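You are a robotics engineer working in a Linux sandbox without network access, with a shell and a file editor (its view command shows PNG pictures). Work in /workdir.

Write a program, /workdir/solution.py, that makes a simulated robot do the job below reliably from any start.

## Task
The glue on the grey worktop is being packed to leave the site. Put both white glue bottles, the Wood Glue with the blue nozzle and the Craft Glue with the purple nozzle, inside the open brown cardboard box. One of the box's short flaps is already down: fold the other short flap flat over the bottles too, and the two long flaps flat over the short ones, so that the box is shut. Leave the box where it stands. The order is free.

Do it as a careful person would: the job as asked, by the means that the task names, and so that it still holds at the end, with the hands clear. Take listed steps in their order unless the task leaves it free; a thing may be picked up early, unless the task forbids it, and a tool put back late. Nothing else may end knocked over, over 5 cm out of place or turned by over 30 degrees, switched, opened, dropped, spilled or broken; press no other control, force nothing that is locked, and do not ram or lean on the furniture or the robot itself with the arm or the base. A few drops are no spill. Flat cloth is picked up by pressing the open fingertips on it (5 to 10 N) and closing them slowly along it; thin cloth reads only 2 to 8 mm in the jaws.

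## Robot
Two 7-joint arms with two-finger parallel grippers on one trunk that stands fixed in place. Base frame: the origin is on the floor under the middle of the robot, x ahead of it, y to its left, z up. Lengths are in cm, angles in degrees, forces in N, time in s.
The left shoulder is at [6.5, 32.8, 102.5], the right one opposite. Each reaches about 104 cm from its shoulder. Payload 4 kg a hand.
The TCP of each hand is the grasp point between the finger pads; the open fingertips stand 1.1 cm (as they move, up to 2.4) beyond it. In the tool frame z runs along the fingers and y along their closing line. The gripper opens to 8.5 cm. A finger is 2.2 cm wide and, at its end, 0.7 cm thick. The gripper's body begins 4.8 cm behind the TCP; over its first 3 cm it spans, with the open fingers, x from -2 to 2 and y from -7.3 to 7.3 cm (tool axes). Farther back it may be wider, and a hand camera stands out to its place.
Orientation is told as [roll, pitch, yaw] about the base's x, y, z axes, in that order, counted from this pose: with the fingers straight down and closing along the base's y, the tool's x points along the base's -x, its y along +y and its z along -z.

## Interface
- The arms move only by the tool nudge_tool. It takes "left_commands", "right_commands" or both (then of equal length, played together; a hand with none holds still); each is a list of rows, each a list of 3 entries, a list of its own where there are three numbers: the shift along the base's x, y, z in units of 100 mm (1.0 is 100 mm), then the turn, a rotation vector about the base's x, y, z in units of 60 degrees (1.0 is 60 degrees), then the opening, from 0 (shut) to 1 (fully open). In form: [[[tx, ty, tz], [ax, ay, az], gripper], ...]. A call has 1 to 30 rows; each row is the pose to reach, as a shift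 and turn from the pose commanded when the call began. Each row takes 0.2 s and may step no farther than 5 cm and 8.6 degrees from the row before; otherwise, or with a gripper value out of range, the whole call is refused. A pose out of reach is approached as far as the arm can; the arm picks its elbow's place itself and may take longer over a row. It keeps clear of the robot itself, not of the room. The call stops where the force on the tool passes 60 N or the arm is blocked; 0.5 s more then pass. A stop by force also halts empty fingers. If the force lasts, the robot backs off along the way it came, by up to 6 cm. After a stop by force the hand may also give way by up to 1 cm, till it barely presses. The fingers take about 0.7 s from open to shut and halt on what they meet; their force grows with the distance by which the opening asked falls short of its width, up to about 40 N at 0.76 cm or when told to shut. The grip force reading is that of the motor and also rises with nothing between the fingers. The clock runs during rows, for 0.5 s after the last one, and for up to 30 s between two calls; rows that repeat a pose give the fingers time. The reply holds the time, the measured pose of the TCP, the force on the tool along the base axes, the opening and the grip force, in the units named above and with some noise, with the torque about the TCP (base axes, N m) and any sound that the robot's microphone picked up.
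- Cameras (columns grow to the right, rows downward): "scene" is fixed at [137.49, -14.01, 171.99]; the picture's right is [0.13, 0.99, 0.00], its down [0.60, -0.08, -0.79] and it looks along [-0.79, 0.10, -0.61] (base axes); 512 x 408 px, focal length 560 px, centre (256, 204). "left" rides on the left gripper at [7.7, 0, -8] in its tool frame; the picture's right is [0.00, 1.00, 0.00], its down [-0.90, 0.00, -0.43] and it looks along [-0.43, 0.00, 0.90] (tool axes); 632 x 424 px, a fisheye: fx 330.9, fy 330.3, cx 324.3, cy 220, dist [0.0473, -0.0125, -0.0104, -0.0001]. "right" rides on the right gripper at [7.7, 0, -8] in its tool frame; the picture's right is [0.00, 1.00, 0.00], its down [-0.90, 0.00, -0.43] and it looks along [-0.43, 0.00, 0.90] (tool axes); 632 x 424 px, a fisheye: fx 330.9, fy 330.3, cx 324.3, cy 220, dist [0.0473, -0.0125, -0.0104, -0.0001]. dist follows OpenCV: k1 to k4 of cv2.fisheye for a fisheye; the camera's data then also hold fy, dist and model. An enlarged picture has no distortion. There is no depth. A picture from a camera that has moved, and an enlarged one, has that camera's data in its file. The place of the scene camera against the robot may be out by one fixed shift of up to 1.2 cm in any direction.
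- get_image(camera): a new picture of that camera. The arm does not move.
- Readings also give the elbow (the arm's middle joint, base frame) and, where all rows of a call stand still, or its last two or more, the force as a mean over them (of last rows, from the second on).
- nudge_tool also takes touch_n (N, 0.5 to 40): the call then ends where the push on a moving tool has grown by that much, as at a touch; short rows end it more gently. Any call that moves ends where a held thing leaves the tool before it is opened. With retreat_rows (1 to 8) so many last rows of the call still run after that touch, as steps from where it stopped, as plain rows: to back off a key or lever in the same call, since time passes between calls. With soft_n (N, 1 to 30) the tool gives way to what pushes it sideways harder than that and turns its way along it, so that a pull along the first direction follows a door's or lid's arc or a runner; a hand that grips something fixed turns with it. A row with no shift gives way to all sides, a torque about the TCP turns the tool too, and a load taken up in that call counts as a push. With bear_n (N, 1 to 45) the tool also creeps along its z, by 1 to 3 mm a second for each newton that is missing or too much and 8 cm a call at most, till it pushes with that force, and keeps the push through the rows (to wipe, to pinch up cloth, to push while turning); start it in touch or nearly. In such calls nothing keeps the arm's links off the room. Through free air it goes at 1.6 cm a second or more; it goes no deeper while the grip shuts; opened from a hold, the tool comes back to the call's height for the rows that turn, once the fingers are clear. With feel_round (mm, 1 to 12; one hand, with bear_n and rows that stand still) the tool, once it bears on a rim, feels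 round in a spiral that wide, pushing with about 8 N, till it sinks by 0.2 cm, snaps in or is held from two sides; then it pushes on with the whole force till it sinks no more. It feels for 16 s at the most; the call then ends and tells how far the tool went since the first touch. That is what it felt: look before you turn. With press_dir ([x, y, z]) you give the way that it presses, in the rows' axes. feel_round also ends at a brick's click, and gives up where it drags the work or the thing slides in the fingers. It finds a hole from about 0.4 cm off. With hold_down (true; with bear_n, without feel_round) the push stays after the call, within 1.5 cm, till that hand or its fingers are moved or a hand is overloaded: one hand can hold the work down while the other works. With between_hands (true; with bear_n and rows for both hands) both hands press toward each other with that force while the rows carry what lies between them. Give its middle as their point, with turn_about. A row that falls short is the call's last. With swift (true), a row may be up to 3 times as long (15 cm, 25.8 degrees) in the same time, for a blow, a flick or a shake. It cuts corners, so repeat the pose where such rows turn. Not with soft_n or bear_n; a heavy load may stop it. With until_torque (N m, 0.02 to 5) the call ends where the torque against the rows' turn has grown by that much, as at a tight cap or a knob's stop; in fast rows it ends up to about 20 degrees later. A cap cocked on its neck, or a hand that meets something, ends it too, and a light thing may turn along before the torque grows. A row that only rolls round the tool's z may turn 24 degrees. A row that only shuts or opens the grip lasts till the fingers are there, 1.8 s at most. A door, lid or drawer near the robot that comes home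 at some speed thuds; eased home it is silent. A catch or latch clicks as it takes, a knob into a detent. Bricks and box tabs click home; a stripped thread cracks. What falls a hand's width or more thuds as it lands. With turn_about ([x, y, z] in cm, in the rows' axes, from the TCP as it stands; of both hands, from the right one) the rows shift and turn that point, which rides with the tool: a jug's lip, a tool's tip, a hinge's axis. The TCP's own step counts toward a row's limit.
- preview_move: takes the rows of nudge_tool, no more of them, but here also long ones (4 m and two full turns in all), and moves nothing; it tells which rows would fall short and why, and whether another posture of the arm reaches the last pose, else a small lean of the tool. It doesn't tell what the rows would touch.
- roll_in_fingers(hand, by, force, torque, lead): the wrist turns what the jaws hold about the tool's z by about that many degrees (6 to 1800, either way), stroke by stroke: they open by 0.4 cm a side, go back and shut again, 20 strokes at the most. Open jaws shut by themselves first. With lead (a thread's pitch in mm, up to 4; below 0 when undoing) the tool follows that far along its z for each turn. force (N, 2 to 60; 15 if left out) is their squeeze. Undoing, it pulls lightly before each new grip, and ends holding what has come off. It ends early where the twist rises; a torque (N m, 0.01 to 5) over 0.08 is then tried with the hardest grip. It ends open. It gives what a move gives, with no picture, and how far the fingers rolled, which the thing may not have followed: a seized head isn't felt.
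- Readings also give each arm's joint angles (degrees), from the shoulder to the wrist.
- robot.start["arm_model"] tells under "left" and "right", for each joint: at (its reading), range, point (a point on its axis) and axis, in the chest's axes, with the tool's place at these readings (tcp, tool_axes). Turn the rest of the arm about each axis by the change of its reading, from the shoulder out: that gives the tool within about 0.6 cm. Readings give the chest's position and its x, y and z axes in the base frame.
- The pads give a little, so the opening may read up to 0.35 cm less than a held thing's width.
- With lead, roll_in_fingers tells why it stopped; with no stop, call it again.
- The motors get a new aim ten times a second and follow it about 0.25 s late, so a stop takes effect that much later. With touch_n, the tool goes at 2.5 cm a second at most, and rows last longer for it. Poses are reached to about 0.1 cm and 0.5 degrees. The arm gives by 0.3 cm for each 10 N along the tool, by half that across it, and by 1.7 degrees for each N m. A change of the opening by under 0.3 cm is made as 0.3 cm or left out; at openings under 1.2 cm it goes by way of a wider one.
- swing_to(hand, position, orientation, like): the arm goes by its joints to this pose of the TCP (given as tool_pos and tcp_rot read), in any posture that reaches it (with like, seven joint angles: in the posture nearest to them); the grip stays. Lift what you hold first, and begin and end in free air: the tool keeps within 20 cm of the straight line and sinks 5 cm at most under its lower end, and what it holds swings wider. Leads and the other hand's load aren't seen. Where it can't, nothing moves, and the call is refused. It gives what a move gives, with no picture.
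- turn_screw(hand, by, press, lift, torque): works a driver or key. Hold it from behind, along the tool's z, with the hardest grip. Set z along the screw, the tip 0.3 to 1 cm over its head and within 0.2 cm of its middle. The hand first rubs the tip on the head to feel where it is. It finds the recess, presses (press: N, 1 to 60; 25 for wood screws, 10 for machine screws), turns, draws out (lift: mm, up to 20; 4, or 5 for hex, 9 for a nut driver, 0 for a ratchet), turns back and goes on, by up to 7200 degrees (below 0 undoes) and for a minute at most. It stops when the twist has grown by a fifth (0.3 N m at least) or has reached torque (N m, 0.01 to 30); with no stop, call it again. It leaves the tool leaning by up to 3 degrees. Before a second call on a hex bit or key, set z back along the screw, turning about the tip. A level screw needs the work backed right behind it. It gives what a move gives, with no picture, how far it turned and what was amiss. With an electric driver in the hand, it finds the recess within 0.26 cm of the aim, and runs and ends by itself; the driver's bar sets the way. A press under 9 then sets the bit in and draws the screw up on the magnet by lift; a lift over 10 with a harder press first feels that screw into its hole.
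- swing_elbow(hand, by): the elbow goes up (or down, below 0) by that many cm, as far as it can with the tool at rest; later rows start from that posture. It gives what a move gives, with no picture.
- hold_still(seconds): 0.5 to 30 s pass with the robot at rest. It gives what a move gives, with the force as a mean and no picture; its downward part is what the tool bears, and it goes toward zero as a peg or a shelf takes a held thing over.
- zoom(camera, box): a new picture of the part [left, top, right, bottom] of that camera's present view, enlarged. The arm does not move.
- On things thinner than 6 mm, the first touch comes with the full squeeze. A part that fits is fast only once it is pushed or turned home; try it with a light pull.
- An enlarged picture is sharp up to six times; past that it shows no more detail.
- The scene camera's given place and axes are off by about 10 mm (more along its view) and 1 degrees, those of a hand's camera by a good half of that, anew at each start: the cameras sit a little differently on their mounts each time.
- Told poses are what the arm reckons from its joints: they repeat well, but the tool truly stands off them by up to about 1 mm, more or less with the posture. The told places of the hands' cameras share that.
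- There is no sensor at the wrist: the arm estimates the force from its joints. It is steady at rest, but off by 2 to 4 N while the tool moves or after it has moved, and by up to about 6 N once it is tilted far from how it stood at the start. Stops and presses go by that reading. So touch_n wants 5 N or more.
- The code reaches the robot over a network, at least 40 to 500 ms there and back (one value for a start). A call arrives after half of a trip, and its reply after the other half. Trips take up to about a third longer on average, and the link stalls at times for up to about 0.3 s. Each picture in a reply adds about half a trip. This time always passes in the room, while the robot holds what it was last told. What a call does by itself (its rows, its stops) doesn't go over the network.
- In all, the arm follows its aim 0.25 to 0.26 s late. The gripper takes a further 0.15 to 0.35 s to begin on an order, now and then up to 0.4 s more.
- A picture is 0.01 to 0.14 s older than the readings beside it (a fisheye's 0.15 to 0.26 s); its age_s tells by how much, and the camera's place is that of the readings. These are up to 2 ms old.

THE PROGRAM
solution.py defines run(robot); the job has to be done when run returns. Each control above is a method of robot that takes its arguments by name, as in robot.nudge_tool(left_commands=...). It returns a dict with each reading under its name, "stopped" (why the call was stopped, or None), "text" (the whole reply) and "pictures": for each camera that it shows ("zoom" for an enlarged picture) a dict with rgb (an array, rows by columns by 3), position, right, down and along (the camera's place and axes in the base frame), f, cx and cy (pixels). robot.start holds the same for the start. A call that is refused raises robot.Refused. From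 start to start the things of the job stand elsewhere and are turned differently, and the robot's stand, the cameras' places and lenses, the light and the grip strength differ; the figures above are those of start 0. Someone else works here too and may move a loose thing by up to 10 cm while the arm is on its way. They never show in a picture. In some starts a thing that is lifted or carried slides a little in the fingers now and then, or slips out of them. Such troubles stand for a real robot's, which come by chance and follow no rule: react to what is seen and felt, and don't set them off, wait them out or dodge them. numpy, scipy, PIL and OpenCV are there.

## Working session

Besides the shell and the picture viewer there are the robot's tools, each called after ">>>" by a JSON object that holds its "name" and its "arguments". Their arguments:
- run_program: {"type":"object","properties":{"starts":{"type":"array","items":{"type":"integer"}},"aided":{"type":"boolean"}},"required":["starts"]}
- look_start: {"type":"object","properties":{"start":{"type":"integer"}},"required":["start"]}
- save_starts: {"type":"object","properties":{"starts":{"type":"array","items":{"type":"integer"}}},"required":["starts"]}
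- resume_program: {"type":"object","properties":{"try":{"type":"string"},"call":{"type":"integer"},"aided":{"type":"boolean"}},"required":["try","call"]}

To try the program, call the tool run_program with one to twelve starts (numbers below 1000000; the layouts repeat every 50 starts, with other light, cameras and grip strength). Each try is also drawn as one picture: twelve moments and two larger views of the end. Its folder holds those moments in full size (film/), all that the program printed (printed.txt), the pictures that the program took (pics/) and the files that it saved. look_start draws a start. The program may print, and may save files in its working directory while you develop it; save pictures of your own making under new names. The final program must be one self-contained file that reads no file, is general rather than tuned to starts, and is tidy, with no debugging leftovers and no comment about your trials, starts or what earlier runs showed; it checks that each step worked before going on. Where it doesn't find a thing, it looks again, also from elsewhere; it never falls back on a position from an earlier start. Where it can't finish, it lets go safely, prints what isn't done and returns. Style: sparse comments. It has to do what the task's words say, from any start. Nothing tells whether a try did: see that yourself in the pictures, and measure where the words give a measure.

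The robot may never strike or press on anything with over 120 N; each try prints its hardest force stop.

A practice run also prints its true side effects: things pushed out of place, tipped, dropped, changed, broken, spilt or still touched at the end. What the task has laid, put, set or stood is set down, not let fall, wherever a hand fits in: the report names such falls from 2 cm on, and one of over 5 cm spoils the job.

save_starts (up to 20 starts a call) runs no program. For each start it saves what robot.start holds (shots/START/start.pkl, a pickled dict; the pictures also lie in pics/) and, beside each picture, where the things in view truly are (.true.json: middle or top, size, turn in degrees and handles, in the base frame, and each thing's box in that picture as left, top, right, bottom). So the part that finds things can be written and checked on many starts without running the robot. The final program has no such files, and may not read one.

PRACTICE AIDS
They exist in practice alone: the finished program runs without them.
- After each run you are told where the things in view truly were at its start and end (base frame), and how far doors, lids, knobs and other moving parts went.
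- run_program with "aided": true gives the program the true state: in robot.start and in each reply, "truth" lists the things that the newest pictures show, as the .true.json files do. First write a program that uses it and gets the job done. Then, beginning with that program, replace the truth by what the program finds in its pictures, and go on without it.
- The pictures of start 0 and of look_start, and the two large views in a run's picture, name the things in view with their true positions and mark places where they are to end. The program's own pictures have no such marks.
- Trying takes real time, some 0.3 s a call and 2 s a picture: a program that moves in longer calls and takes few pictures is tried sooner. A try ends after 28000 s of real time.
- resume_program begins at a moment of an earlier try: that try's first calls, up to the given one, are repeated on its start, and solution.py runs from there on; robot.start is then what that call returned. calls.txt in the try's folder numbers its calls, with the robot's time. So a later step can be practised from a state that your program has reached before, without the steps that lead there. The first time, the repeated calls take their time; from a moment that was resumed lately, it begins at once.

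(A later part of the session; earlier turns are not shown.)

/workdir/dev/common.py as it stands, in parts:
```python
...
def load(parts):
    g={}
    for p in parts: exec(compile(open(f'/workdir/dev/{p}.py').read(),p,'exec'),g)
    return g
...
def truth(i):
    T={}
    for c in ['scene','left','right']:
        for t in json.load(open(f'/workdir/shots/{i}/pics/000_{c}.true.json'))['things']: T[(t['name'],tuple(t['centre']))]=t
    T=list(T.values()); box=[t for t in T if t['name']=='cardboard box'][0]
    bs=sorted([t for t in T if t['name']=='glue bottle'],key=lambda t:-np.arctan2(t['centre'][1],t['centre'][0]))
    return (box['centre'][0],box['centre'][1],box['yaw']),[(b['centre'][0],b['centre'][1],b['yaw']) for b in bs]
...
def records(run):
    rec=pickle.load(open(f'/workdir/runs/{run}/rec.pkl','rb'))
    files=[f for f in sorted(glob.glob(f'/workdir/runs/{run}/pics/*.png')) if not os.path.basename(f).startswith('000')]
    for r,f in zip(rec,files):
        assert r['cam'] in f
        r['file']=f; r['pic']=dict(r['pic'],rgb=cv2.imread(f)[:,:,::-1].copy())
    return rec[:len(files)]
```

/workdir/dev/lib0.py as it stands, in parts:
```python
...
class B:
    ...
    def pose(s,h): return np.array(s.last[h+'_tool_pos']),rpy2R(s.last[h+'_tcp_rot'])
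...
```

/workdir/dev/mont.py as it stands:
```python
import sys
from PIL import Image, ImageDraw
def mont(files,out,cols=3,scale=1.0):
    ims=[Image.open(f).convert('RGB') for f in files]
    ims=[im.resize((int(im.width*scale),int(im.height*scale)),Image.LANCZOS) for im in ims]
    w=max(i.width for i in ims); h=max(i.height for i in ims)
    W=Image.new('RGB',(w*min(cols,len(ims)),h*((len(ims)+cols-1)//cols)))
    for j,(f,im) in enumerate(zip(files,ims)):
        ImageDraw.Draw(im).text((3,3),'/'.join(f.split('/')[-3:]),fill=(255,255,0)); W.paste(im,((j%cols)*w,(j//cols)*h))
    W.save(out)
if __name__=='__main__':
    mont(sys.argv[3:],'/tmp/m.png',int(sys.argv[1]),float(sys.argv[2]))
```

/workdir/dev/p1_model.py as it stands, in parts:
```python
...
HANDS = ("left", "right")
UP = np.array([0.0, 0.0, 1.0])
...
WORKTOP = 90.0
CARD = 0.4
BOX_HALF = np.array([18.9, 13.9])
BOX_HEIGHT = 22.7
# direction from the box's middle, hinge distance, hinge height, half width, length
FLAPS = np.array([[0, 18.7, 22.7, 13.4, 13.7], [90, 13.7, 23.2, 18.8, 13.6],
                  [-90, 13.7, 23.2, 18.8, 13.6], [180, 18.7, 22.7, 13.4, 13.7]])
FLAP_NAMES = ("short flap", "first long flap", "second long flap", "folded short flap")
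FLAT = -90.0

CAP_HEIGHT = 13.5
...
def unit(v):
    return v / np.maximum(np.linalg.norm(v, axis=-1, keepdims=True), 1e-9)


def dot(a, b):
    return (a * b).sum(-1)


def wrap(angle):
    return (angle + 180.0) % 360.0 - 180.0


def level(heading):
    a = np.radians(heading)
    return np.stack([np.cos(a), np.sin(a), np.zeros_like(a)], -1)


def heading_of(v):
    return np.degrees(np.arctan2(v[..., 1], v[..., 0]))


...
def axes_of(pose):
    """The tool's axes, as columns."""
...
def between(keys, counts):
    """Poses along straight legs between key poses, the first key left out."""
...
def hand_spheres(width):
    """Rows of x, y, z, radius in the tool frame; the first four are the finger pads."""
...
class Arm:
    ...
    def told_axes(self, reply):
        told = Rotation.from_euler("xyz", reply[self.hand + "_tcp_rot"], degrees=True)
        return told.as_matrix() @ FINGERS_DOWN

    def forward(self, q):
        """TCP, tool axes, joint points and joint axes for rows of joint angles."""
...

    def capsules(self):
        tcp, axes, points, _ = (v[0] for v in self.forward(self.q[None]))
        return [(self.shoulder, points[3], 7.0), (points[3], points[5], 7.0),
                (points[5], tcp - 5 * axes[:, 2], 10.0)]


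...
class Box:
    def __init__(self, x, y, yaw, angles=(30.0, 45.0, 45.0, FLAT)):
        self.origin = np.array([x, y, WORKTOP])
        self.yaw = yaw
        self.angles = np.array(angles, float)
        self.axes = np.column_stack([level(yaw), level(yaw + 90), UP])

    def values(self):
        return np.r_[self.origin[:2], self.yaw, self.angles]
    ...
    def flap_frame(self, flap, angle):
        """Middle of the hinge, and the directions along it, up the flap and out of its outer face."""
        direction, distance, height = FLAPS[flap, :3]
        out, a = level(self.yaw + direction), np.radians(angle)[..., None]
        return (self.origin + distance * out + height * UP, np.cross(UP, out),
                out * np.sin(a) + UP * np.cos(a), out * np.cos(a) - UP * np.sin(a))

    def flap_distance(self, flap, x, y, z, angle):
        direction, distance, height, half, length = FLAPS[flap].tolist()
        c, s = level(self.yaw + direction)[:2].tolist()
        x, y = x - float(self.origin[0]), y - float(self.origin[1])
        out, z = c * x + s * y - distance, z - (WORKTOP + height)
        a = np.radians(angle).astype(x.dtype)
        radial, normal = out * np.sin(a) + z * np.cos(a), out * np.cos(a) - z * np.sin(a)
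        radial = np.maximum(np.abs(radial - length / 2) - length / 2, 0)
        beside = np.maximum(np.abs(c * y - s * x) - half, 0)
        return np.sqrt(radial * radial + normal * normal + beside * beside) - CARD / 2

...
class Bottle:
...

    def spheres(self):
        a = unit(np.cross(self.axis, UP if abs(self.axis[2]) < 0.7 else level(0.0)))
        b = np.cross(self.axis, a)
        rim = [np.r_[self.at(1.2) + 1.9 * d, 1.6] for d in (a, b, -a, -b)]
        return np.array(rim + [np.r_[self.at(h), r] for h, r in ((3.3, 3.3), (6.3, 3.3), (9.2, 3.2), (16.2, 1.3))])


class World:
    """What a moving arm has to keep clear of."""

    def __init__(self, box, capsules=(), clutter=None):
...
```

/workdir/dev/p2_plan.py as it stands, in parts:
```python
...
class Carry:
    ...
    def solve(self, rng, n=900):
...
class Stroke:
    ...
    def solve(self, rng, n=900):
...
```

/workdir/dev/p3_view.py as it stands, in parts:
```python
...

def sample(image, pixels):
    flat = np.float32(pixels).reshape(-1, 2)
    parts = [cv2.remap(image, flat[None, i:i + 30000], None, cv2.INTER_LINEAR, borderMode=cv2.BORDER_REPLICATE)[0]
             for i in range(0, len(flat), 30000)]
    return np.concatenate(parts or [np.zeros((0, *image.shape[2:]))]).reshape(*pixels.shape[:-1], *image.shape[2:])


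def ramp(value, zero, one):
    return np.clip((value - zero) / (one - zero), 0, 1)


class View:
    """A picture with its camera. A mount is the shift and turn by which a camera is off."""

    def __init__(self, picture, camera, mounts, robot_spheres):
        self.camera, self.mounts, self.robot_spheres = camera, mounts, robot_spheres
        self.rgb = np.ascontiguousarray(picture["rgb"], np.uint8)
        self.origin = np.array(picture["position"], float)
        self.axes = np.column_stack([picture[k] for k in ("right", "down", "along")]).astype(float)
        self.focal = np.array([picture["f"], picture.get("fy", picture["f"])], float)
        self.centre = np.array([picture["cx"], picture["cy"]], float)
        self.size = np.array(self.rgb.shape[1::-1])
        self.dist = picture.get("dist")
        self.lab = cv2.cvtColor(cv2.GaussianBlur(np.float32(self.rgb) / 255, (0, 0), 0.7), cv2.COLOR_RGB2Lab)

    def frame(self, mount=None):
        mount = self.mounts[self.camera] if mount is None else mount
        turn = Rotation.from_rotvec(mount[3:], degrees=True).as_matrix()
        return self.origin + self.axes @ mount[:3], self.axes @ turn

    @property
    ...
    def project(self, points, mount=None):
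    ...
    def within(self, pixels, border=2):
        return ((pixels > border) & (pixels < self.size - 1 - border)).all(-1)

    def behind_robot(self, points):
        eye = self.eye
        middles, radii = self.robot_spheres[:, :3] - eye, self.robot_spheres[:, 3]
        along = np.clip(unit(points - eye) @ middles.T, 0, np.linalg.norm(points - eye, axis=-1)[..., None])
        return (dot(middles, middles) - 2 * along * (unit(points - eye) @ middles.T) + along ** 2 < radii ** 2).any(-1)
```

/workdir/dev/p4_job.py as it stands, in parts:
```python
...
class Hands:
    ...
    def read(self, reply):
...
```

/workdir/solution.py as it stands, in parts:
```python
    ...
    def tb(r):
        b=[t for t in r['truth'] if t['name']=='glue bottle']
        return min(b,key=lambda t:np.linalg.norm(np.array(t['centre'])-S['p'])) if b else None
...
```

```bash
cd /workdir/dev; python3 - <<'EOF'
s=open('p3_view.py').read()
s=s.replace('''        self.lab = cv2.cvtColor(cv2.GaussianBlur(np.float32(self.rgb) / 255, (0, 0), 0.7), cv2.COLOR_RGB2Lab)
''','''        self.lab = cv2.cvtColor(cv2.GaussianBlur(np.float32(self.rgb) / 255, (0, 0), 0.7), cv2.COLOR_RGB2Lab)
        light = self.lab[..., :1] + 16
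        tint = (self.lab[..., 1:] / light)[::4, ::4].reshape(-1, 2)
        greys = tint[(np.linalg.norm(tint, axis=1) < 0.14) & (light[::4, ::4].ravel() > 45)]
        if len(greys) > 800:
            self.lab[..., 1:] -= light * np.median(greys, axis=0)
''')
s=s.replace('''class View:''','''def hue_and_saturation(lab):
    return heading_of(lab[..., 1:]), np.hypot(lab[..., 1], lab[..., 2]) / (lab[..., 0] + 16)


def brownness(lab):
    hue, saturation = hue_and_saturation(lab)
    return ramp(np.abs(hue - 76), 26, 15) * ramp(saturation, 0.06, 0.14) * ramp(saturation, 0.68, 0.56)


class View:''')
s=s[:s.index('    def behind_robot')]+'''    def behind_robot(self, points):
        middles, radii = self.robot_spheres[:, :3] - self.eye, self.robot_spheres[:, 3]
        sight = points - self.eye
        nearest = unit(sight) @ middles.T
        along = np.clip(nearest, 0, np.linalg.norm(sight, axis=-1)[..., None])
        return (dot(middles, middles) - 2 * along * nearest + along ** 2 < radii ** 2).any(-1)

    def shows(self, points, box, slack=0.8):
        sight = points - self.eye
        return (self.within(self.project(points)) & ~self.behind_robot(points)
                & (box.first_hit(self.eye, unit(sight)) > np.linalg.norm(sight, axis=-1) - slack))


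# ---------------------------------------------------------------- finding the box

class Outline:
    """Points on the edges that the box should show in a view, and where the picture has them."""

    def __init__(self, view, box, spacing=1.2, parts=range(5)):
        eye, rows = view.eye, []
        middles, frames, halves = box.slabs()
        for part in parts:
            half, seen_from = halves[part], (eye - middles[part]) @ frames[part]
            for i, j, k in ((0, 1, 2), (1, 2, 0), (2, 0, 1)):
                for sj, sk in ((1, 1), (1, -1), (-1, 1), (-1, -1)):
                    if half[i] > 1 and (sj * seen_from[j] > half[j]) != (sk * seen_from[k] > half[k]):
                        row = np.zeros((int(2 * half[i] / spacing), 5))
                        row[:, i] = np.linspace(0.8 - half[i], half[i] - 0.8, len(row))
                        row[:, [j, k, 3, 4]] = sj * half[j], sk * half[k], part, i
                        rows.append(row)
        rows = np.vstack(rows)
        self.view, self.local, self.part = view, rows[:, :3], rows[:, 3].astype(int)
        points = self.points(box)
        tangents = frames[self.part, :, rows[:, 4].astype(int)]
        outward = unit(np.cross(tangents, points - eye))
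        outward *= np.sign(dot(outward, points - middles[self.part]))[:, None]
        self.pixels = view.project(points)
        along = unit(view.project(points + 0.2 * tangents) - self.pixels)
        self.normals = along[:, ::-1] * [1, -1]
        self.normals *= np.sign(dot(self.normals, view.project(points + 0.2 * outward) - self.pixels))[:, None]
        distance = np.linalg.norm(points - eye, axis=1)
        behind = box.first_hit(eye, unit(points + 0.9 * outward - eye)) - distance
        keep = view.shows(points, box) & (behind > 2.5) & view.within(self.pixels, 6)
        self.trust = np.where(behind > 200, 1.0, 0.5)
        for name in ("local", "part", "pixels", "normals", "trust"):
            setattr(self, name, getattr(self, name)[keep])

    def points(self, box):
        middles, frames, _ = box.slabs()
        return middles[self.part] + np.einsum("nij,nj->ni", frames[self.part], self.local)

    def match(self, reach):
        """The offset of the likeliest edge along each normal, and how clear that edge is."""
        steps = np.arange(-reach - 4, reach + 5)
        line = self.pixels[:, None] + steps[:, None] * self.normals[:, None]
        side = 1.2 * self.normals[:, None, ::-1] * [1, -1]
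        lab = sum(sample(self.view.lab, line + k * side) for k in (-1, 0, 1)) / 3
        change = (lab[:, 2:-4] - lab[:, 4:-2]) * [0.6, 1, 1]
        contrast = np.linalg.norm(change, axis=-1)
        brown = brownness(lab)
        inner, outer = brown[:, :-6], brown[:, 6:]
        clear = contrast / (contrast + 4) * (0.15 + 0.85 * inner) * (1 - 0.4 * outer * (self.trust[:, None] > 0.9))
        peak = (contrast[:, 1:-1] >= contrast[:, :-2]) & (contrast[:, 1:-1] >= contrast[:, 2:])
        best = np.argmax(peak * clear[:, 1:-1] * np.exp(-0.5 * (steps[4:-4] / (1.2 * reach)) ** 2), 1)
        rows = np.arange(len(best))
        a, b, c = (contrast[rows, best + k] for k in range(3))
        self.offsets = best - reach + np.clip(0.5 * (c - a) / np.maximum(2 * b - a - c, 1e-6), -0.5, 0.5)
        self.clarity = peak[rows, best] * ramp(clear[rows, best + 1], 0.1, 0.5)
        return self

    def found(self):
        return self.clarity * ramp(np.abs(self.offsets), 2.2, 1.2)

    def misses(self, box, mount):
        return dot(self.view.project(self.points(box), mount) - self.pixels, self.normals) - self.offsets


def fit_box(views, box, spread, reaches, mount_spread=None):
    """Fits the box, and the mounts of the cameras in mount_spread, to the edges in the views."""
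    cameras = list(mount_spread or ())
    mounts = views[0].mounts
    values = np.concatenate([box.values()] + [mounts[c] for c in cameras])
    prior = np.r_[box.values(), np.zeros(6 * len(cameras))]
    spread = np.concatenate([spread] + [np.repeat(mount_spread[c], 3) for c in cameras])

    def misses(v, outlines):
        tried = dict(mounts, **dict(zip(cameras, v[7:].reshape(-1, 6))))
        return np.concatenate([o.misses(Box(*v[:3], v[3:7]), tried[o.view.camera]) for o in outlines])

    for reach in reaches:
        outlines = [Outline(view, box).match(reach) for view in views]
        trust = np.concatenate([o.trust * o.clarity for o in outlines])
        miss = misses(values, outlines)
        jac = np.column_stack([misses(values + 0.01 * e, outlines) - miss for e in np.eye(len(values))]) / 0.01
        step = np.zeros(len(values))
        for width in np.geomspace(reach, max(0.8, reach / 6), 8):
            weight = trust / (1 + ((miss + jac @ step) / width) ** 2) ** 2 / (2 + width ** 2)
            step = -np.linalg.solve((jac.T * weight) @ jac + np.diag(spread ** -2.0),
                                    jac.T @ (weight * miss) + (values - prior) / spread ** 2)
        values = values + step
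        values[3:7] = np.clip(values[3:7], FLAT, FULLY_OPEN)
        box = Box(*values[:3], values[3:7])
        mounts.update(zip(cameras, values[7:].reshape(-1, 6)))
    return box


def agreement(views, box):
    """How many of the box's expected edge points the views show, and how many there are."""
    outlines = [Outline(view, box).match(3) for view in views]
    return sum(o.found() @ o.trust for o in outlines), sum(o.trust.sum() for o in outlines)


def likely_boxes(view, like, places, yaws, count):
    """The places and turns at which a box with these flap angles best fits the brown in a view."""
    lab = cv2.GaussianBlur(view.lab, (0, 0), 1.5)
    brown = np.float32(brownness(view.lab))
    places = places[sample(cv2.GaussianBlur(brown, (0, 0), 12), view.project(places + 20 * UP)) > 0.15]
    brown = cv2.GaussianBlur(brown, (0, 0), 1.5)
    middles, frames, halves = Box(0, 0, 0, like.angles).slabs()
    run = np.linspace(-0.8, 0.8, 6)
    rim = np.array([(s, 1, 0, 1) for s in run] + [(e, s, e, 0) for e in (1, -1) for s in run[::2] + 0.2])
    pairs = np.concatenate([middles[f] + (rim[:, :2] * halves[f, :2] + d * rim[:, 2:])[None] @ frames[f, :, :2].T
                            for f in range(4) for d in (-1.6, 1.6)]).reshape(4, 2, -1, 3)
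    scores = []
    for yaw in yaws:
        pixels = view.project((pairs @ Box(0, 0, yaw).axes.T)[None] + (places * [1, 1, 0])[:, None, None, None])
        b, colour = sample(brown, pixels), sample(lab, pixels)
        step = np.linalg.norm((colour[:, :, 0] - colour[:, :, 1]) * [0.6, 1, 1], axis=-1)
        scores.append((b[:, :, 0] * (0.7 + ramp(step, 2, 14) - 0.3 * b[:, :, 1]) * view.within(pixels[:, :, 0])).mean((1, 2)))
    scores, boxes = np.array(scores), []
    while len(boxes) < count and scores.size and scores.max() > 0:
        turn, place = np.unravel_index(np.argmax(scores), scores.shape)
        boxes.append(Box(*places[place, :2], yaws[turn], like.angles))
        scores[np.ix_(np.abs(wrap(yaws - yaws[turn])) < 18, np.linalg.norm(places - places[place], axis=1) < 6)] = 0
    return boxes


def search_box(views, like, centre, radius, yaws):
    """The best-fitting box within that radius, and the share of its edges that is seen."""
    grid = np.arange(-radius, radius + 1, 2.0)
    places = np.stack(np.broadcast_arrays(centre[0] + grid[:, None], centre[1] + grid, WORKTOP), -1).reshape(-1, 3)
    best = (0.0, None)
    for view in views:
        for box in likely_boxes(view, like, places, yaws, 8):
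            box = fit_box(views, box, np.array([4, 4, 8, 1, 1, 1, 0.1]), (12, 8, 5))
            found, expected = agreement(views, box)
            best = max(best, (found / (expected + 20), box), key=lambda item: item[0])
    return best
'''
open('p3_view.py','w').write(s)
s=open('p1_model.py').read()
s=s.replace("FLAT = -90.0\n","FLAT, FULLY_OPEN = -90.0, 60.0\n")
s=s.replace('''    def flap_distance(self''','''    def slabs(self):
        """Middles, axes and half sizes of the four flaps and of the body."""
        if self._slabs is None:
            hinges, along, up, out = np.stack([self.flap_frame(f, self.angles[f]) for f in range(4)], 1)
            self._slabs = (np.vstack([hinges + up * FLAPS[:, 4:] / 2, self.origin + BOX_HEIGHT / 2 * UP]),
                           np.concatenate([np.stack([along, up, out], -1), self.axes[None]]),
                           np.vstack([np.c_[FLAPS[:, 3], FLAPS[:, 4] / 2, [CARD / 2] * 4], [*BOX_HALF, BOX_HEIGHT / 2]]))
        return self._slabs

    def first_hit(self, eye, rays):
        """How far each ray goes before it meets a flap, a wall or the bottom."""
        middles, frames, halves = self.slabs()
        start = np.einsum("ki,kij->kj", eye - middles, frames)
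        way = np.einsum("...i,kij->...kj", rays, frames)
        way = np.where(np.abs(way) < 1e-9, 1e-9, way)
        entry, leave = (-np.sign(way) * halves - start) / way, (np.sign(way) * halves - start) / way
        first, last = entry.max(-1), leave.min(-1)
        meets = (first < last) & (last > 0)
        through_top = (first[..., 4] < 0) | (first[..., 4] == entry[..., 4, 2])
        first[..., 4] = np.where(through_top, last[..., 4], first[..., 4])
        return np.where(meets, first, 1e4).min(-1)

    def flap_distance(self''')
s=s.replace('''        self.axes = np.column_stack([level(yaw), level(yaw + 90), UP])
''','''        self.axes = np.column_stack([level(yaw), level(yaw + 90), UP])
        self._slabs = None
''')
s=s.replace('''    def capsules(self):
        tcp, axes, points, _ =''','''    def spheres(self):
        """The arm as it hides things from a camera."""
        points = self.forward(self.q[None])[2][0]
        hand = hand_spheres(self.width)
        hand[:, :3] = self.pose[:3] + hand[:, :3] @ axes_of(self.pose).T
        links = between(np.array([self.shoulder, points[3], points[5]]), [10, 10])
        return np.vstack([hand + [0, 0, 0, 0.3], np.c_[links, np.full(len(links), 6.5)]])

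    def capsules(self):
        tcp, axes, points, _ =''')
open('p1_model.py','w').write(s)
EOF
cat >> common.py <<'EOF'
def blockers(g,arms,cam,origin):
    S=np.vstack([a.spheres() for a in arms]); return S[np.linalg.norm(S[:,:3]-origin,axis=1)>S[:,3]+1.5]
def set_arms(g,arms,reply):
    for a in arms:
        a.q=np.radians(reply[a.hand+'_joint angles']); a.pose=g['pose_of'](np.array(reply[a.hand+'_tool_pos']),a.told_axes(reply)); a.width=min(8.5,max(0,reply[a.hand+'_gripper_width']))
def draw(g,v,box,out=None,sc=1):
    im=cv2.resize(v.rgb,None,fx=sc,fy=sc,interpolation=cv2.INTER_CUBIC); o=g['Outline'](v,box).match(3)
    for p,f in zip(o.pixels,o.found()): cv2.circle(im,tuple(((p+.5)*sc-.5).round().astype(int).tolist()),1,(0,255,0) if f>.5 else (255,0,0),-1)
    if out: cv2.imwrite(out,im[:,:,::-1])
    return im
EOF
cat > t_rough.py <<'EOF'
from common import *
g=load(['p1_model','p3_view']); globals().update(g)
for i in map(int,sys.argv[1:]) if sys.argv[1:] else range(50):
    s=start(i); b,bs=truth(i); M={c:np.zeros(6) for c in('scene','left','right')}
    arms=[Arm(s,h) for h in HANDS]; p=s['pictures']['scene']
    v=View(p,'scene',M,blockers(g,arms,'scene',p['position']))
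    t=time.time(); sc,box=search_box([v],Box(0,0,0),(55,0),70,np.arange(0,360,10.))
    e=box.values()[:3]-b; e[2]=wrap(e[2])
    print(i,'%.2f'%sc,e,'%.1fs'%(time.time()-t),end=' | ' if i%3<2 else '\n'); draw(g,v,box,f'/tmp/r{i}.png')
EOF
python3 t_rough.py
```

```text
0 0.42 [ 0.6 -1.7 -0. ] 0.6s | 1 0.90 [-0.5 -1.6  0.4] 0.5s | 2 0.88 [-1.  -0.4  0.1] 0.6s
3 0.52 [-2.8  0.2  0.7] 0.7s | 4 0.52 [-2.9 -0.1  1.9] 0.6s | 5 0.62 [ 0.4  4.3 -1.9] 0.8s
6 0.51 [-3.  -2.3 -0.2] 0.7s | 7 0.59 [ 3.3 -4.  -1.7] 0.8s | 8 0.52 [-3.3 -0.5  2.1] 0.7s
9 0.81 [ 1.2  1.  -1.3] 0.6s | 10 0.77 [-4.2  2.2 -1.7] 1.0s | 11 0.48 [-0.6  0.1 -0.2] 1.0s
12 0.59 [-0.1 -2.7 -0.3] 0.5s | 13 0.70 [-0.1 -0.9 -0.3] 0.6s | 14 0.82 [ 0.1 -0.5 -0.9] 0.5s
15 0.64 [ 0.8 -2.3  0.5] 0.5s | 16 0.52 [-0.1  0.6 -0.9] 0.4s | 17 0.89 [-0.1 -1.6  0.7] 0.5s
18 0.62 [-2.7  1.8  0.4] 0.8s | 19 0.89 [ 1.3 -0.5 -0.1] 0.6s | 20 0.77 [2.1 0.2 0.8] 0.9s
21 0.72 [ 0.  -0.9 -0.6] 0.5s | 22 0.87 [-0.1 -0.6  0.8] 0.8s | 23 0.80 [0.6 1.8 0.8] 0.8s
24 0.56 [1.  1.4 0.7] 0.8s | 25 0.80 [ 1.  -1.2  0.2] 0.7s | 26 0.68 [-1.3  1.8 -1.8] 0.7s
27 0.60 [ 1.1 -2.1 -0.9] 0.7s | 28 0.81 [ 0.4 -2.  -1.2] 0.5s | 29 0.51 [ 0.5  0.1 -0.5] 0.8s
30 0.34 [  -1.5    1.4 -179.7] 0.7s | 31 0.85 [-0.2  1.6 -0.4] 0.5s | 32 0.80 [ 1.3 -1.5  0.4] 1.0s
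33 0.68 [1.5 0.7 0.3] 0.4s | 34 0.84 [-1.9 -3.1 -0.4] 0.7s | 35 0.76 [ 2.4  0.4 -0.8] 0.7s
36 0.79 [ 0.2 -1.4  0.1] 0.5s | 37 0.84 [ 2.2 -1.2 -1.2] 0.8s | 38 0.71 [-0.5 -0.8  0.6] 0.5s
39 0.57 [-0.3  0.2 -0.4] 0.8s | 40 0.76 [-0.1  1.6 -0.2] 0.7s | 41 0.42 [   1.2   -0.7 -179.5] 0.5s
42 0.79 [1.8 0.  2.6] 0.6s | 43 0.82 [-1.3  1.5 -0.2] 0.6s | 44 0.52 [ 1.8 -1.1  0.1] 0.8s
45 0.65 [ 2.7 -0.2  0.1] 0.7s | 46 0.53 [1.3 0.  0.8] 0.6s | 47 0.82 [-1.5  1.6  1.2] 0.5s
48 0.75 [-2.9  1.6 -1.4] 0.7s | 49 0.77 [-0.7 -1.5  1.1] 0.6s | 
```

```bash
cd /workdir/dev; python3 - <<'EOF'
s=open('p3_view.py').read()
s=s[:s.index('def search_box')]+'''def search_box(views, like, centre, radius, yaws, mount_spread=None):
    """The best-fitting box within that radius, and the share of its edges that is seen."""
    grid = np.arange(-radius, radius + 1, 2.0)
    places = np.stack(np.broadcast_arrays(centre[0] + grid[:, None], centre[1] + grid, WORKTOP), -1).reshape(-1, 3)
    mounts = views[0].mounts
    before, best = dict(mounts), (0.0, None, dict(mounts))
    for box in [box for view in views[:2] for box in likely_boxes(view, like, places, yaws, 8 // len(views[:2]))]:
        box = fit_box(views, box, np.array([4, 4, 8, 1, 1, 1, 0.1]), (14, 9, 6, 4), mount_spread)
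        found, expected = agreement(views, box)
        best = max(best, (found / (expected + 20), box, dict(mounts)), key=lambda item: item[0])
        mounts.update(before)
    mounts.update(best[2])
    return best[:2]
'''
open('p3_view.py','w').write(s)
EOF
sed -i "s/np.arange(0,360,10.))/np.arange(0,360,10.),{'scene':(1.2,1.0)})/; s/i%3<2/i%5<4/; s/,'%.1fs'%(time.time()-t)//" t_rough.py; python3 t_rough.py
```

```text
0 0.83 [-0.3 -0.4 -0.2] | 1 0.91 [-0.6 -0.7  0.7] | 2 0.89 [-2.4 -0.7 -0.4] | 3 0.88 [-0.8 -0.5  1. ] | 4 0.91 [-1.2 -1.6  1.7]
5 0.84 [-0.1  3.  -1.7] | 6 0.76 [-0.1  0.3 -0.4] | 7 0.84 [ 1.3 -1.7 -0.9] | 8 0.83 [-2.1 -1.7  2. ] | 9 0.81 [ 2.5  0.6 -1.6]
10 0.88 [-3.6  0.8 -1.9] | 11 0.90 [ 0.7  2.7 -0.2] | 12 0.84 [ 1.1 -0.  -0.6] | 13 0.89 [-0.3 -0.8 -0.2] | 14 0.90 [-0.1 -0.1 -0.7]
15 0.87 [-0.8 -3.8  1.7] | 16 0.87 [-1.7  1.1 -0.6] | 17 0.88 [ 0.1 -1.8  0.8] | 18 0.87 [-0.7  1.5  0.1] | 19 0.89 [0.6 0.2 0. ]
20 0.87 [1.8 0.3 0.8] | 21 0.91 [-1.3 -0.4  0.3] | 22 0.84 [ 0.1 -0.4  0.7] | 23 0.85 [1.2 1.4 0.6] | 24 0.87 [0.8 1.7 0.5]
25 0.85 [ 0.7 -1.2  0.7] | 26 0.88 [ 0.2  1.6 -1.3] | 27 0.82 [ 0.3 -1.2 -0.7] | 28 0.91 [-0.4 -1.  -0.6] | 29 0.87 [-0.3  1.7 -0.7]
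30 0.84 [-1.  -0.4  0.3] | 31 0.88 [-0.7  0.8 -0.4] | 32 0.85 [ 1.6 -1.2  0.2] | 33 0.74 [2.1 0.8 0.2] | 34 0.92 [-1.1 -1.2 -0.4]
35 0.87 [ 0.5  0.4 -0.3] | 36 0.88 [-0.1 -1.2  0.2] | 37 0.89 [ 0.6 -0.7 -0.3] | 38 0.84 [ 0.3 -1.1  0.5] | 39 0.80 [-0.4  0.5 -0.3]
40 0.83 [-0.1  0.5  0.2] | 41 0.89 [ 1.3 -0.1  0.6] | 42 0.86 [-0.1 -1.3  1.6] | 43 0.85 [-0.8  1.3 -0.4] | 44 0.86 [ 0.6  1.4 -0.1]
45 0.81 [1.7 0.3 0.3] | 46 0.87 [-0.1 -0.4  0.4] | 47 0.85 [-0.8  1.3  1.1] | 48 0.88 [-1.3  1.6 -1.7] | 49 0.84 [-1.2 -1.5  0.8]
```

```bash
cd /workdir/dev; cat >> common.py <<'EOF'
RUNS=['007_start0','007_start2']+['008_start%d'%i for i in(6,17,23,25,29,44)]
def true_box(g,T,like=None):
    b=[t for t in T if t['name']=='cardboard box']
    if not b: return None
    b=b[0]; yaw=b['yaw']; ang=np.full(4,np.nan); ys=[]
    for t in T:
        if 'flap' in t['name']:
            h=g['heading_of'](np.array(t['pivot'])-b['centre']); k=np.argmin(np.abs(g['wrap'](h-yaw-g['FLAPS'][:,0]))); ang[k]=t['now']; ys.append(g['wrap'](h-yaw-g['FLAPS'][k,0]))
    return np.r_[b['centre'][:2],yaw+(np.mean(ys) if ys else 0),ang]
def run_views(g,run):
    i=int(run.split('start')[1]); s=start(i); arms=[g['Arm'](s,h) for h in g['HANDS']]; M={c:np.zeros(6) for c in('scene','left','right')}
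    p=s['pictures']['scene']; first=g['View'](p,'scene',M,blockers(g,arms,'scene',p['position'])); R=records(run)
    for r in R:
        set_arms(g,arms,r['reply']); r['view']=g['View'](r['pic'],r['cam'],M,blockers(g,arms,r['cam'],r['pic']['position'])); r['poses']={a.hand:a.pose.copy() for a in arms}
    return first,R,M
def calibrated(g,run):
    first,R,M=run_views(g,run); MS={'scene':(1.2,1.0),'left':(.6,.6),'right':(.6,.6)}
    sc,box=g['search_box']([first],g['Box'](0,0,0),(55,0),70,np.arange(0,360,10.),{'scene':MS['scene']})
    V=[r['view'] for r in R if 'measure_box' in r['caller']]
    box=g['fit_box'](V,box,np.array([4,4,4,1,1,1,.1]),(30,20,14,9,6,4,3,3),MS)
    return first,R,M,V,box
EOF
cat > t_cal.py <<'EOF'
from common import *
g=load(['p1_model','p3_view']); globals().update(g); np.set_printoptions(precision=2)
for run in RUNS:
    t=time.time(); first,R,M,V,box=calibrated(g,run); e=box.values()-true_box(g,R[0]['truth']); e[2]=wrap(e[2])
    print(run[4:],e,np.array([np.divide(*agreement([v],box)) for v in V]),M['left'],M['right'])
    for k,v in enumerate(V): draw(g,v,box,f'/tmp/c{run[9:]}_{k}.png',2)
EOF
python3 t_cal.py; python3 mont.py 2 0.62 /tmp/c23_{0,2,4,6}.png
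```

```text
start0 [-0.1   0.12 -0.11  0.84  0.13  0.14  0.01] [0.85 0.73 0.89 0.9  0.84 0.87 0.88] [-0.16 -0.18  0.32 -0.47 -0.01  0.46] [ 0.48 -0.38 -0.08 -0.31 -0.48  0.49]
start2 [ 0.04 -0.08  0.36  1.17  0.51  0.11  0.  ] [0.92 0.86 0.93 0.83 0.78 0.85 0.97] [ 0.31 -0.18 -1.22 -0.49 -0.26 -0.28] [-0.63 -0.   -0.03 -0.52  0.08 -0.26]
start6 [ 0.38 -0.05  0.22  0.78  0.68  0.58  0.  ] [0.91 0.85 0.96 0.77 0.76 0.83 0.89] [-0.42  0.16  0.24  0.18  0.47 -0.34] [-0.16 -0.5   0.8   0.38  0.11  0.14]
start17 [ 0.13  0.1   0.13 -0.26  0.48 -0.36  0.02] [0.86 0.64 0.86 0.72 0.63 0.86 0.96] [ 0.4  -0.32  1.4  -0.41  0.29 -0.18] [-0.16  0.12 -1.22  0.03 -0.15  0.2 ]
start23 [ 0.04  0.19 -0.13  0.24  0.94 -0.41   nan] [0.9  0.87 0.88 0.89 0.75 0.88 0.9 ] [ 0.47  0.33 -0.02  0.11  0.19  0.04] [ 0.38  0.14 -0.86  0.05  0.72 -0.01]
start25 [ 0.04 -0.06 -0.06 -0.05  0.19 -1.01   nan] [0.88 0.82 0.88 0.87 0.86 0.78 0.91] [-0.09  0.24  0.01 -0.2   0.35  0.4 ] [ 0.25  0.07 -1.55  0.2   0.19  0.56]
start29 [ 0.06 -0.03 -0.17  0.5   0.04  0.21   nan] [0.81 0.82 0.91 0.87 0.86 0.85 0.94] [-0.33 -0.1  -0.11 -0.08  0.42  0.37] [-0.03 -0.06 -0.3   0.7  -0.18  0.3 ]
start44 [-0.14 -0.13 -0.21 -0.03  0.53  0.6    nan] [0.9  0.85 0.9  0.94 0.84 0.88 0.93] [ 0.27  0.63  0.46 -0.18 -0.26  0.11] [ 0.01 -0.4   0.15  0.65 -0.36  0.62]
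```

View /tmp/m.png

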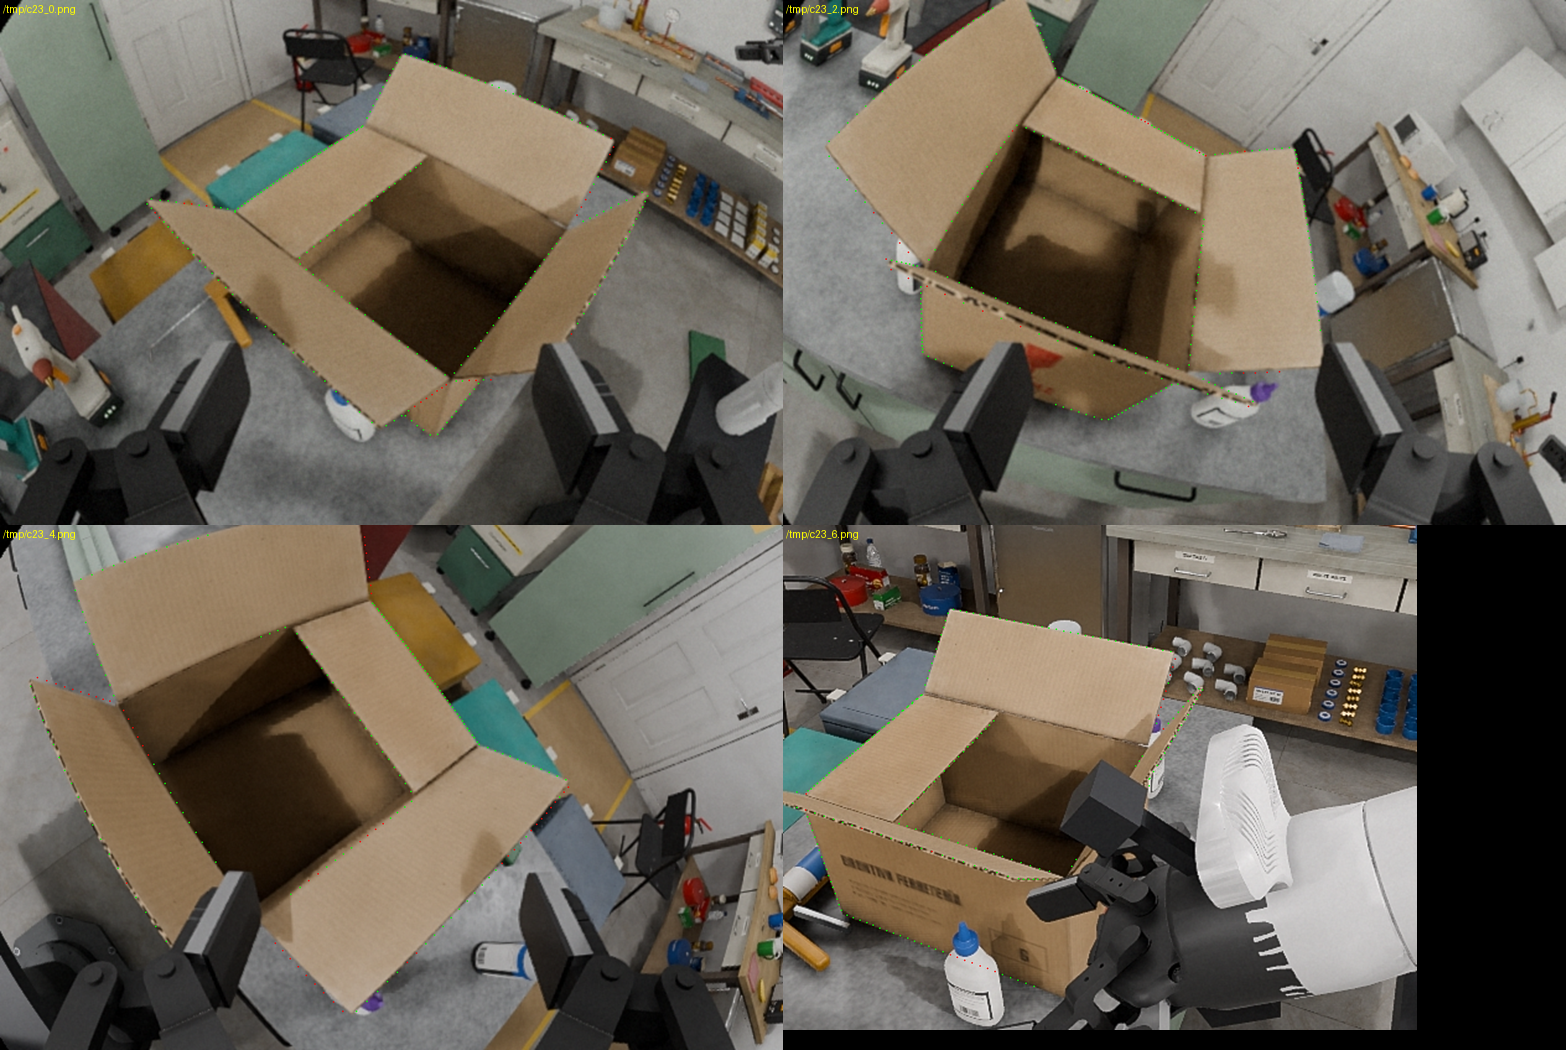

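```bash
cd /workdir/dev; cat > t_dims.py <<'EOF'
from common import *
g=load(['p1_model','p3_view']); globals().update(g); np.set_printoptions(precision=2)
D=[]
for run in RUNS:
    first,R,M,V,box=calibrated(g,run); tb=true_box(g,R[0]['truth']); tb[3:]=(30.1,45.2,45.2,-90); box=Box(*tb[:3],tb[3:])
    V=[r['view'] for r in R if ('measure_box' in r['caller'] or 'survey' in r['caller'])]
    box=fit_box(V,box,np.array([.03,.03,.1,.01,.01,.01,.01]),(6,4,3),{'scene':(1.2,1.0),'left':(.6,.6),'right':(.6,.6)})
    D.append((run,V,M,box))
F0=FLAPS.copy()
def setd(d):
    FLAPS[:]=F0; FLAPS[[0,3],1:]+=d[:4]; FLAPS[[1,2],1:]+=d[4:8]; BOX_HALF[:]=[18.9+d[8],13.9+d[9]]; g['CARD']=0.4+d[10]
def res(o,box,d,m,fs,pv):
    setd(d); b=Box(*box.values()[:3],box.angles); loc=o.local0*b.slabs()[2][o.part]; o.local=loc
    f=o.view.focal.copy(); o.view.focal=f*(1+fs/100); r=o.misses(b,m+pv); o.view.focal=f; return r
for mode in ('plain','focal','perview'):
    d=np.zeros(11)
    rows=[];n=11+len(D)*21; nv=sum(len(x[1]) for x in D); N=n+6*nv; H=np.zeros((N,N)); G=np.zeros(N); vi=0; data=[]
    for k,(run,V,M,box) in enumerate(D):
        for v in V:
            setd(d); b=Box(*box.values()[:3],box.angles); o=Outline(v,b).match(4); o.local0=o.local/b.slabs()[2][o.part]
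            c=['scene','left','right'].index(v.camera); m=M[v.camera]; r0=res(o,box,d,m,0,np.zeros(6)); J=[]
            for e in np.eye(18)*.01: J.append((res(o,box,d+e[:11],m+e[11:17],e[17],np.zeros(6))-r0)/.01)
            J=np.array(J).T; J=np.c_[J,J[:,11:17]]; idx=np.r_[:11,11+k*21+c*7+np.arange(7),n+6*vi+np.arange(6)]; data.append((J,r0,o.trust*o.clarity,idx,v.camera)); vi+=1
    sp=np.r_[[.3]*11,np.tile([2,2,2,2,2,2,1e-3 if mode=='plain' else 2],3*len(D)),np.tile([.2]*3+[.3]*3 if mode=='perview' else [1e-3]*6,nv)]
    x=np.zeros(N)
    for it in range(8):
        H=np.diag(sp**-2.);G=np.zeros(N)
        for J,r,w,idx,c in data:
            ww=w/(1+((r+J@x[idx])/1.2)**2)**2/2; H[np.ix_(idx,idx)]+=(J.T*ww)@J; G[idx]+=J.T@(ww*r)
        x=-np.linalg.solve(H,G)
    print(mode,'dims',x[:11],'mad',np.median(np.abs(np.concatenate([(r+J@x[idx])[w>.4] for J,r,w,idx,c in data if c!='scene']))).round(3))
    mm=np.array([np.r_[M[c],0]+x[11+k*21+j*7:][:7] for k,(run,V,M,box) in enumerate(D) for j,c in enumerate(['scene','left','right']) if j])
    print(' mounts mean',mm.mean(0),'std',mm.std(0)); 
    if mode=='focal': print(mm[:,[2,6]].T)
    if mode=='perview': print(' pv std',np.array([x[idx[-6:]] for J,r,w,idx,c in data if c!='scene']).std(0))
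EOF
python3 t_dims.py
```

```text
plain dims [ 0.02  0.05 -0.25  0.02 -0.   -0.04 -0.26  0.04 -0.04 -0.09 -0.1 ] mad 0.403
 mounts mean [-0.09 -0.05 -0.04 -0.03  0.2   0.15  0.  ] std [0.38 0.32 0.72 0.42 0.35 0.24 0.  ]
focal dims [ 0.02  0.05 -0.26  0.02 -0.   -0.05 -0.25  0.05 -0.04 -0.09 -0.1 ] mad 0.397
 mounts mean [-0.08 -0.05 -0.07 -0.03  0.19  0.15  0.05] std [0.38 0.32 0.79 0.42 0.32 0.24 0.27]
[[ 0.72  0.15 -1.18 -0.28  0.22  0.68  1.48 -1.34  0.22 -1.01  0.06 -1.42 -0.13 -0.11  0.51  0.33]
 [-0.27 -0.02 -0.05  0.76 -0.24 -0.11 -0.08  0.37 -0.31  0.27 -0.11  0.26  0.22  0.04  0.15 -0.12]]
perview dims [-0.01 -0.02 -0.29 -0.03 -0.   -0.09 -0.28 -0.01 -0.08 -0.09 -0.07] mad 0.215
 mounts mean [-0.02  0.02  0.12  0.03  0.14  0.17 -0.02] std [0.38 0.34 0.72 0.4  0.36 0.25 0.13]
 pv std [0.05 0.05 0.06 0.07 0.09 0.09]
```

```bash
cd /workdir/dev; python3 - <<'EOF'
s=open('p1_model.py').read()
s=s.replace('''[[0, 18.7, 22.7, 13.4, 13.7], [90, 13.7, 23.2, 18.8, 13.6],
                  [-90, 13.7, 23.2, 18.8, 13.6], [180, 18.7, 22.7, 13.4, 13.7]]''','''[[0, 18.7, 22.7, 13.13, 13.7], [90, 13.7, 23.13, 18.53, 13.6],
                  [-90, 13.7, 23.13, 18.53, 13.6], [180, 18.7, 22.7, 13.13, 13.7]]''').replace("CARD = 0.4","CARD = 0.34").replace("[18.9, 13.9]","[18.84, 13.83]")
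open('p1_model.py','w').write(s)
s=open('p3_view.py').read()
s=s.replace('''def fit_box(views, box, spread, reaches, mount_spread=None):
    """Fits the box, and the mounts of the cameras in mount_spread, to the edges in the views."""
    cameras = list(mount_spread or ())
''','''def fit_box(views, box, spread, reaches, cameras=()):
    """Fits the box, and the mounts of these cameras, to the edges in the views."""
''').replace("[np.repeat(mount_spread[c], 3) for c in cameras]","[MOUNT_SPREAD * (2.2 if c == \"scene\" else 1) for c in cameras]").replace("yaws, mount_spread=None","yaws, cameras=()").replace("(14, 9, 6, 4), mount_spread)","(14, 9, 6, 4), cameras)")
s=s.replace('''def sample(image''','''MOUNT_SPREAD = np.array([0.4, 0.4, 0.8, 0.4, 0.4, 0.4])


def sample(image''')
open('p3_view.py','w').write(s)
s=open('common.py').read()
s=s.replace("MS={'scene':(1.2,1.0),'left':(.6,.6),'right':(.6,.6)}","MS=('scene','left','right')").replace("{'scene':MS['scene']}","['scene']")
open('common.py','w').write(s)
EOF
sed -i "s/{'scene':(1.2,1.0)}/['scene']/" t_rough.py; python3 t_cal.py | cut -c1-150
python3 - <<'EOF'
import cv2,numpy as np
a=cv2.imread('/workdir/runs/008_start17/pics/053_left.png')[150:424,230:410]
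b=cv2.imread('/workdir/runs/008_start44/pics/092_left.png')[70:230,260:400]
cv2.imwrite('/tmp/m.png',np.hstack([cv2.resize(a,None,fx=3,fy=3,interpolation=cv2.INTER_CUBIC),cv2.resize(b,(719,822),interpolation=cv2.INTER_CUBIC)]))
EOF
```

```text
start0 [-0.    0.01  0.12 -0.13 -0.17  0.13  0.01] [0.91 0.86 0.94 0.97 0.97 0.91 0.94] [-0.06 -0.04  0.61 -0.25 -0.02  0.32] [ 0.33 -0.33  0.16 -0.2 
start2 [ 0.03  0.02  0.19  0.13 -0.29  0.07  0.01] [0.92 0.93 0.97 0.87 0.9  0.97 0.97] [ 0.17 -0.39 -1.09 -0.67 -0.2  -0.11] [-0.6   0.13  0.17 -0.32
start6 [ 0.27 -0.03  0.23 -0.61  0.05  0.22  0.01] [0.93 0.89 0.98 0.9  0.85 0.94 0.92] [-0.39  0.02  0.3   0.03  0.46 -0.34] [-0.33 -0.6   0.86  0.26
start17 [ 0.2   0.04  0.13 -0.72  0.28 -0.91  0.01] [0.92 0.76 0.97 0.78 0.73 0.94 0.96] [ 0.38 -0.47  1.56 -0.51  0.33 -0.03] [-0.29  0.07 -0.98  0.0
start23 [ 0.02  0.16 -0.   -0.31 -0.48 -0.57   nan] [0.94 0.91 0.93 0.95 0.94 0.94 0.94] [ 0.37  0.23  0.11  0.04  0.31 -0.13] [ 0.47 -0.11 -0.71 -0.2
start25 [ 0.08 -0.01 -0.05 -0.4   0.01 -1.07   nan] [0.93 0.9  0.96 0.97 0.96 0.75 0.93] [-0.13  0.16  0.15 -0.25  0.38  0.33] [ 0.33  0.13 -1.35  0.2
start29 [ 0.13 -0.04 -0.07 -0.27  0.1  -0.7    nan] [0.93 0.97 0.98 0.93 0.99 0.93 0.94] [-0.14  0.12  0.11  0.2   0.23  0.3 ] [-0.15  0.05 -0.1   0.8
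start44 [-0.07 -0.13 -0.07 -0.26 -0.08  0.04   nan] [0.95 0.97 0.95 0.98 0.98 0.96 0.93] [ 0.19  0.5   0.66 -0.23 -0.18  0.06] [ 0.04 -0.51  0.3   0.5
```

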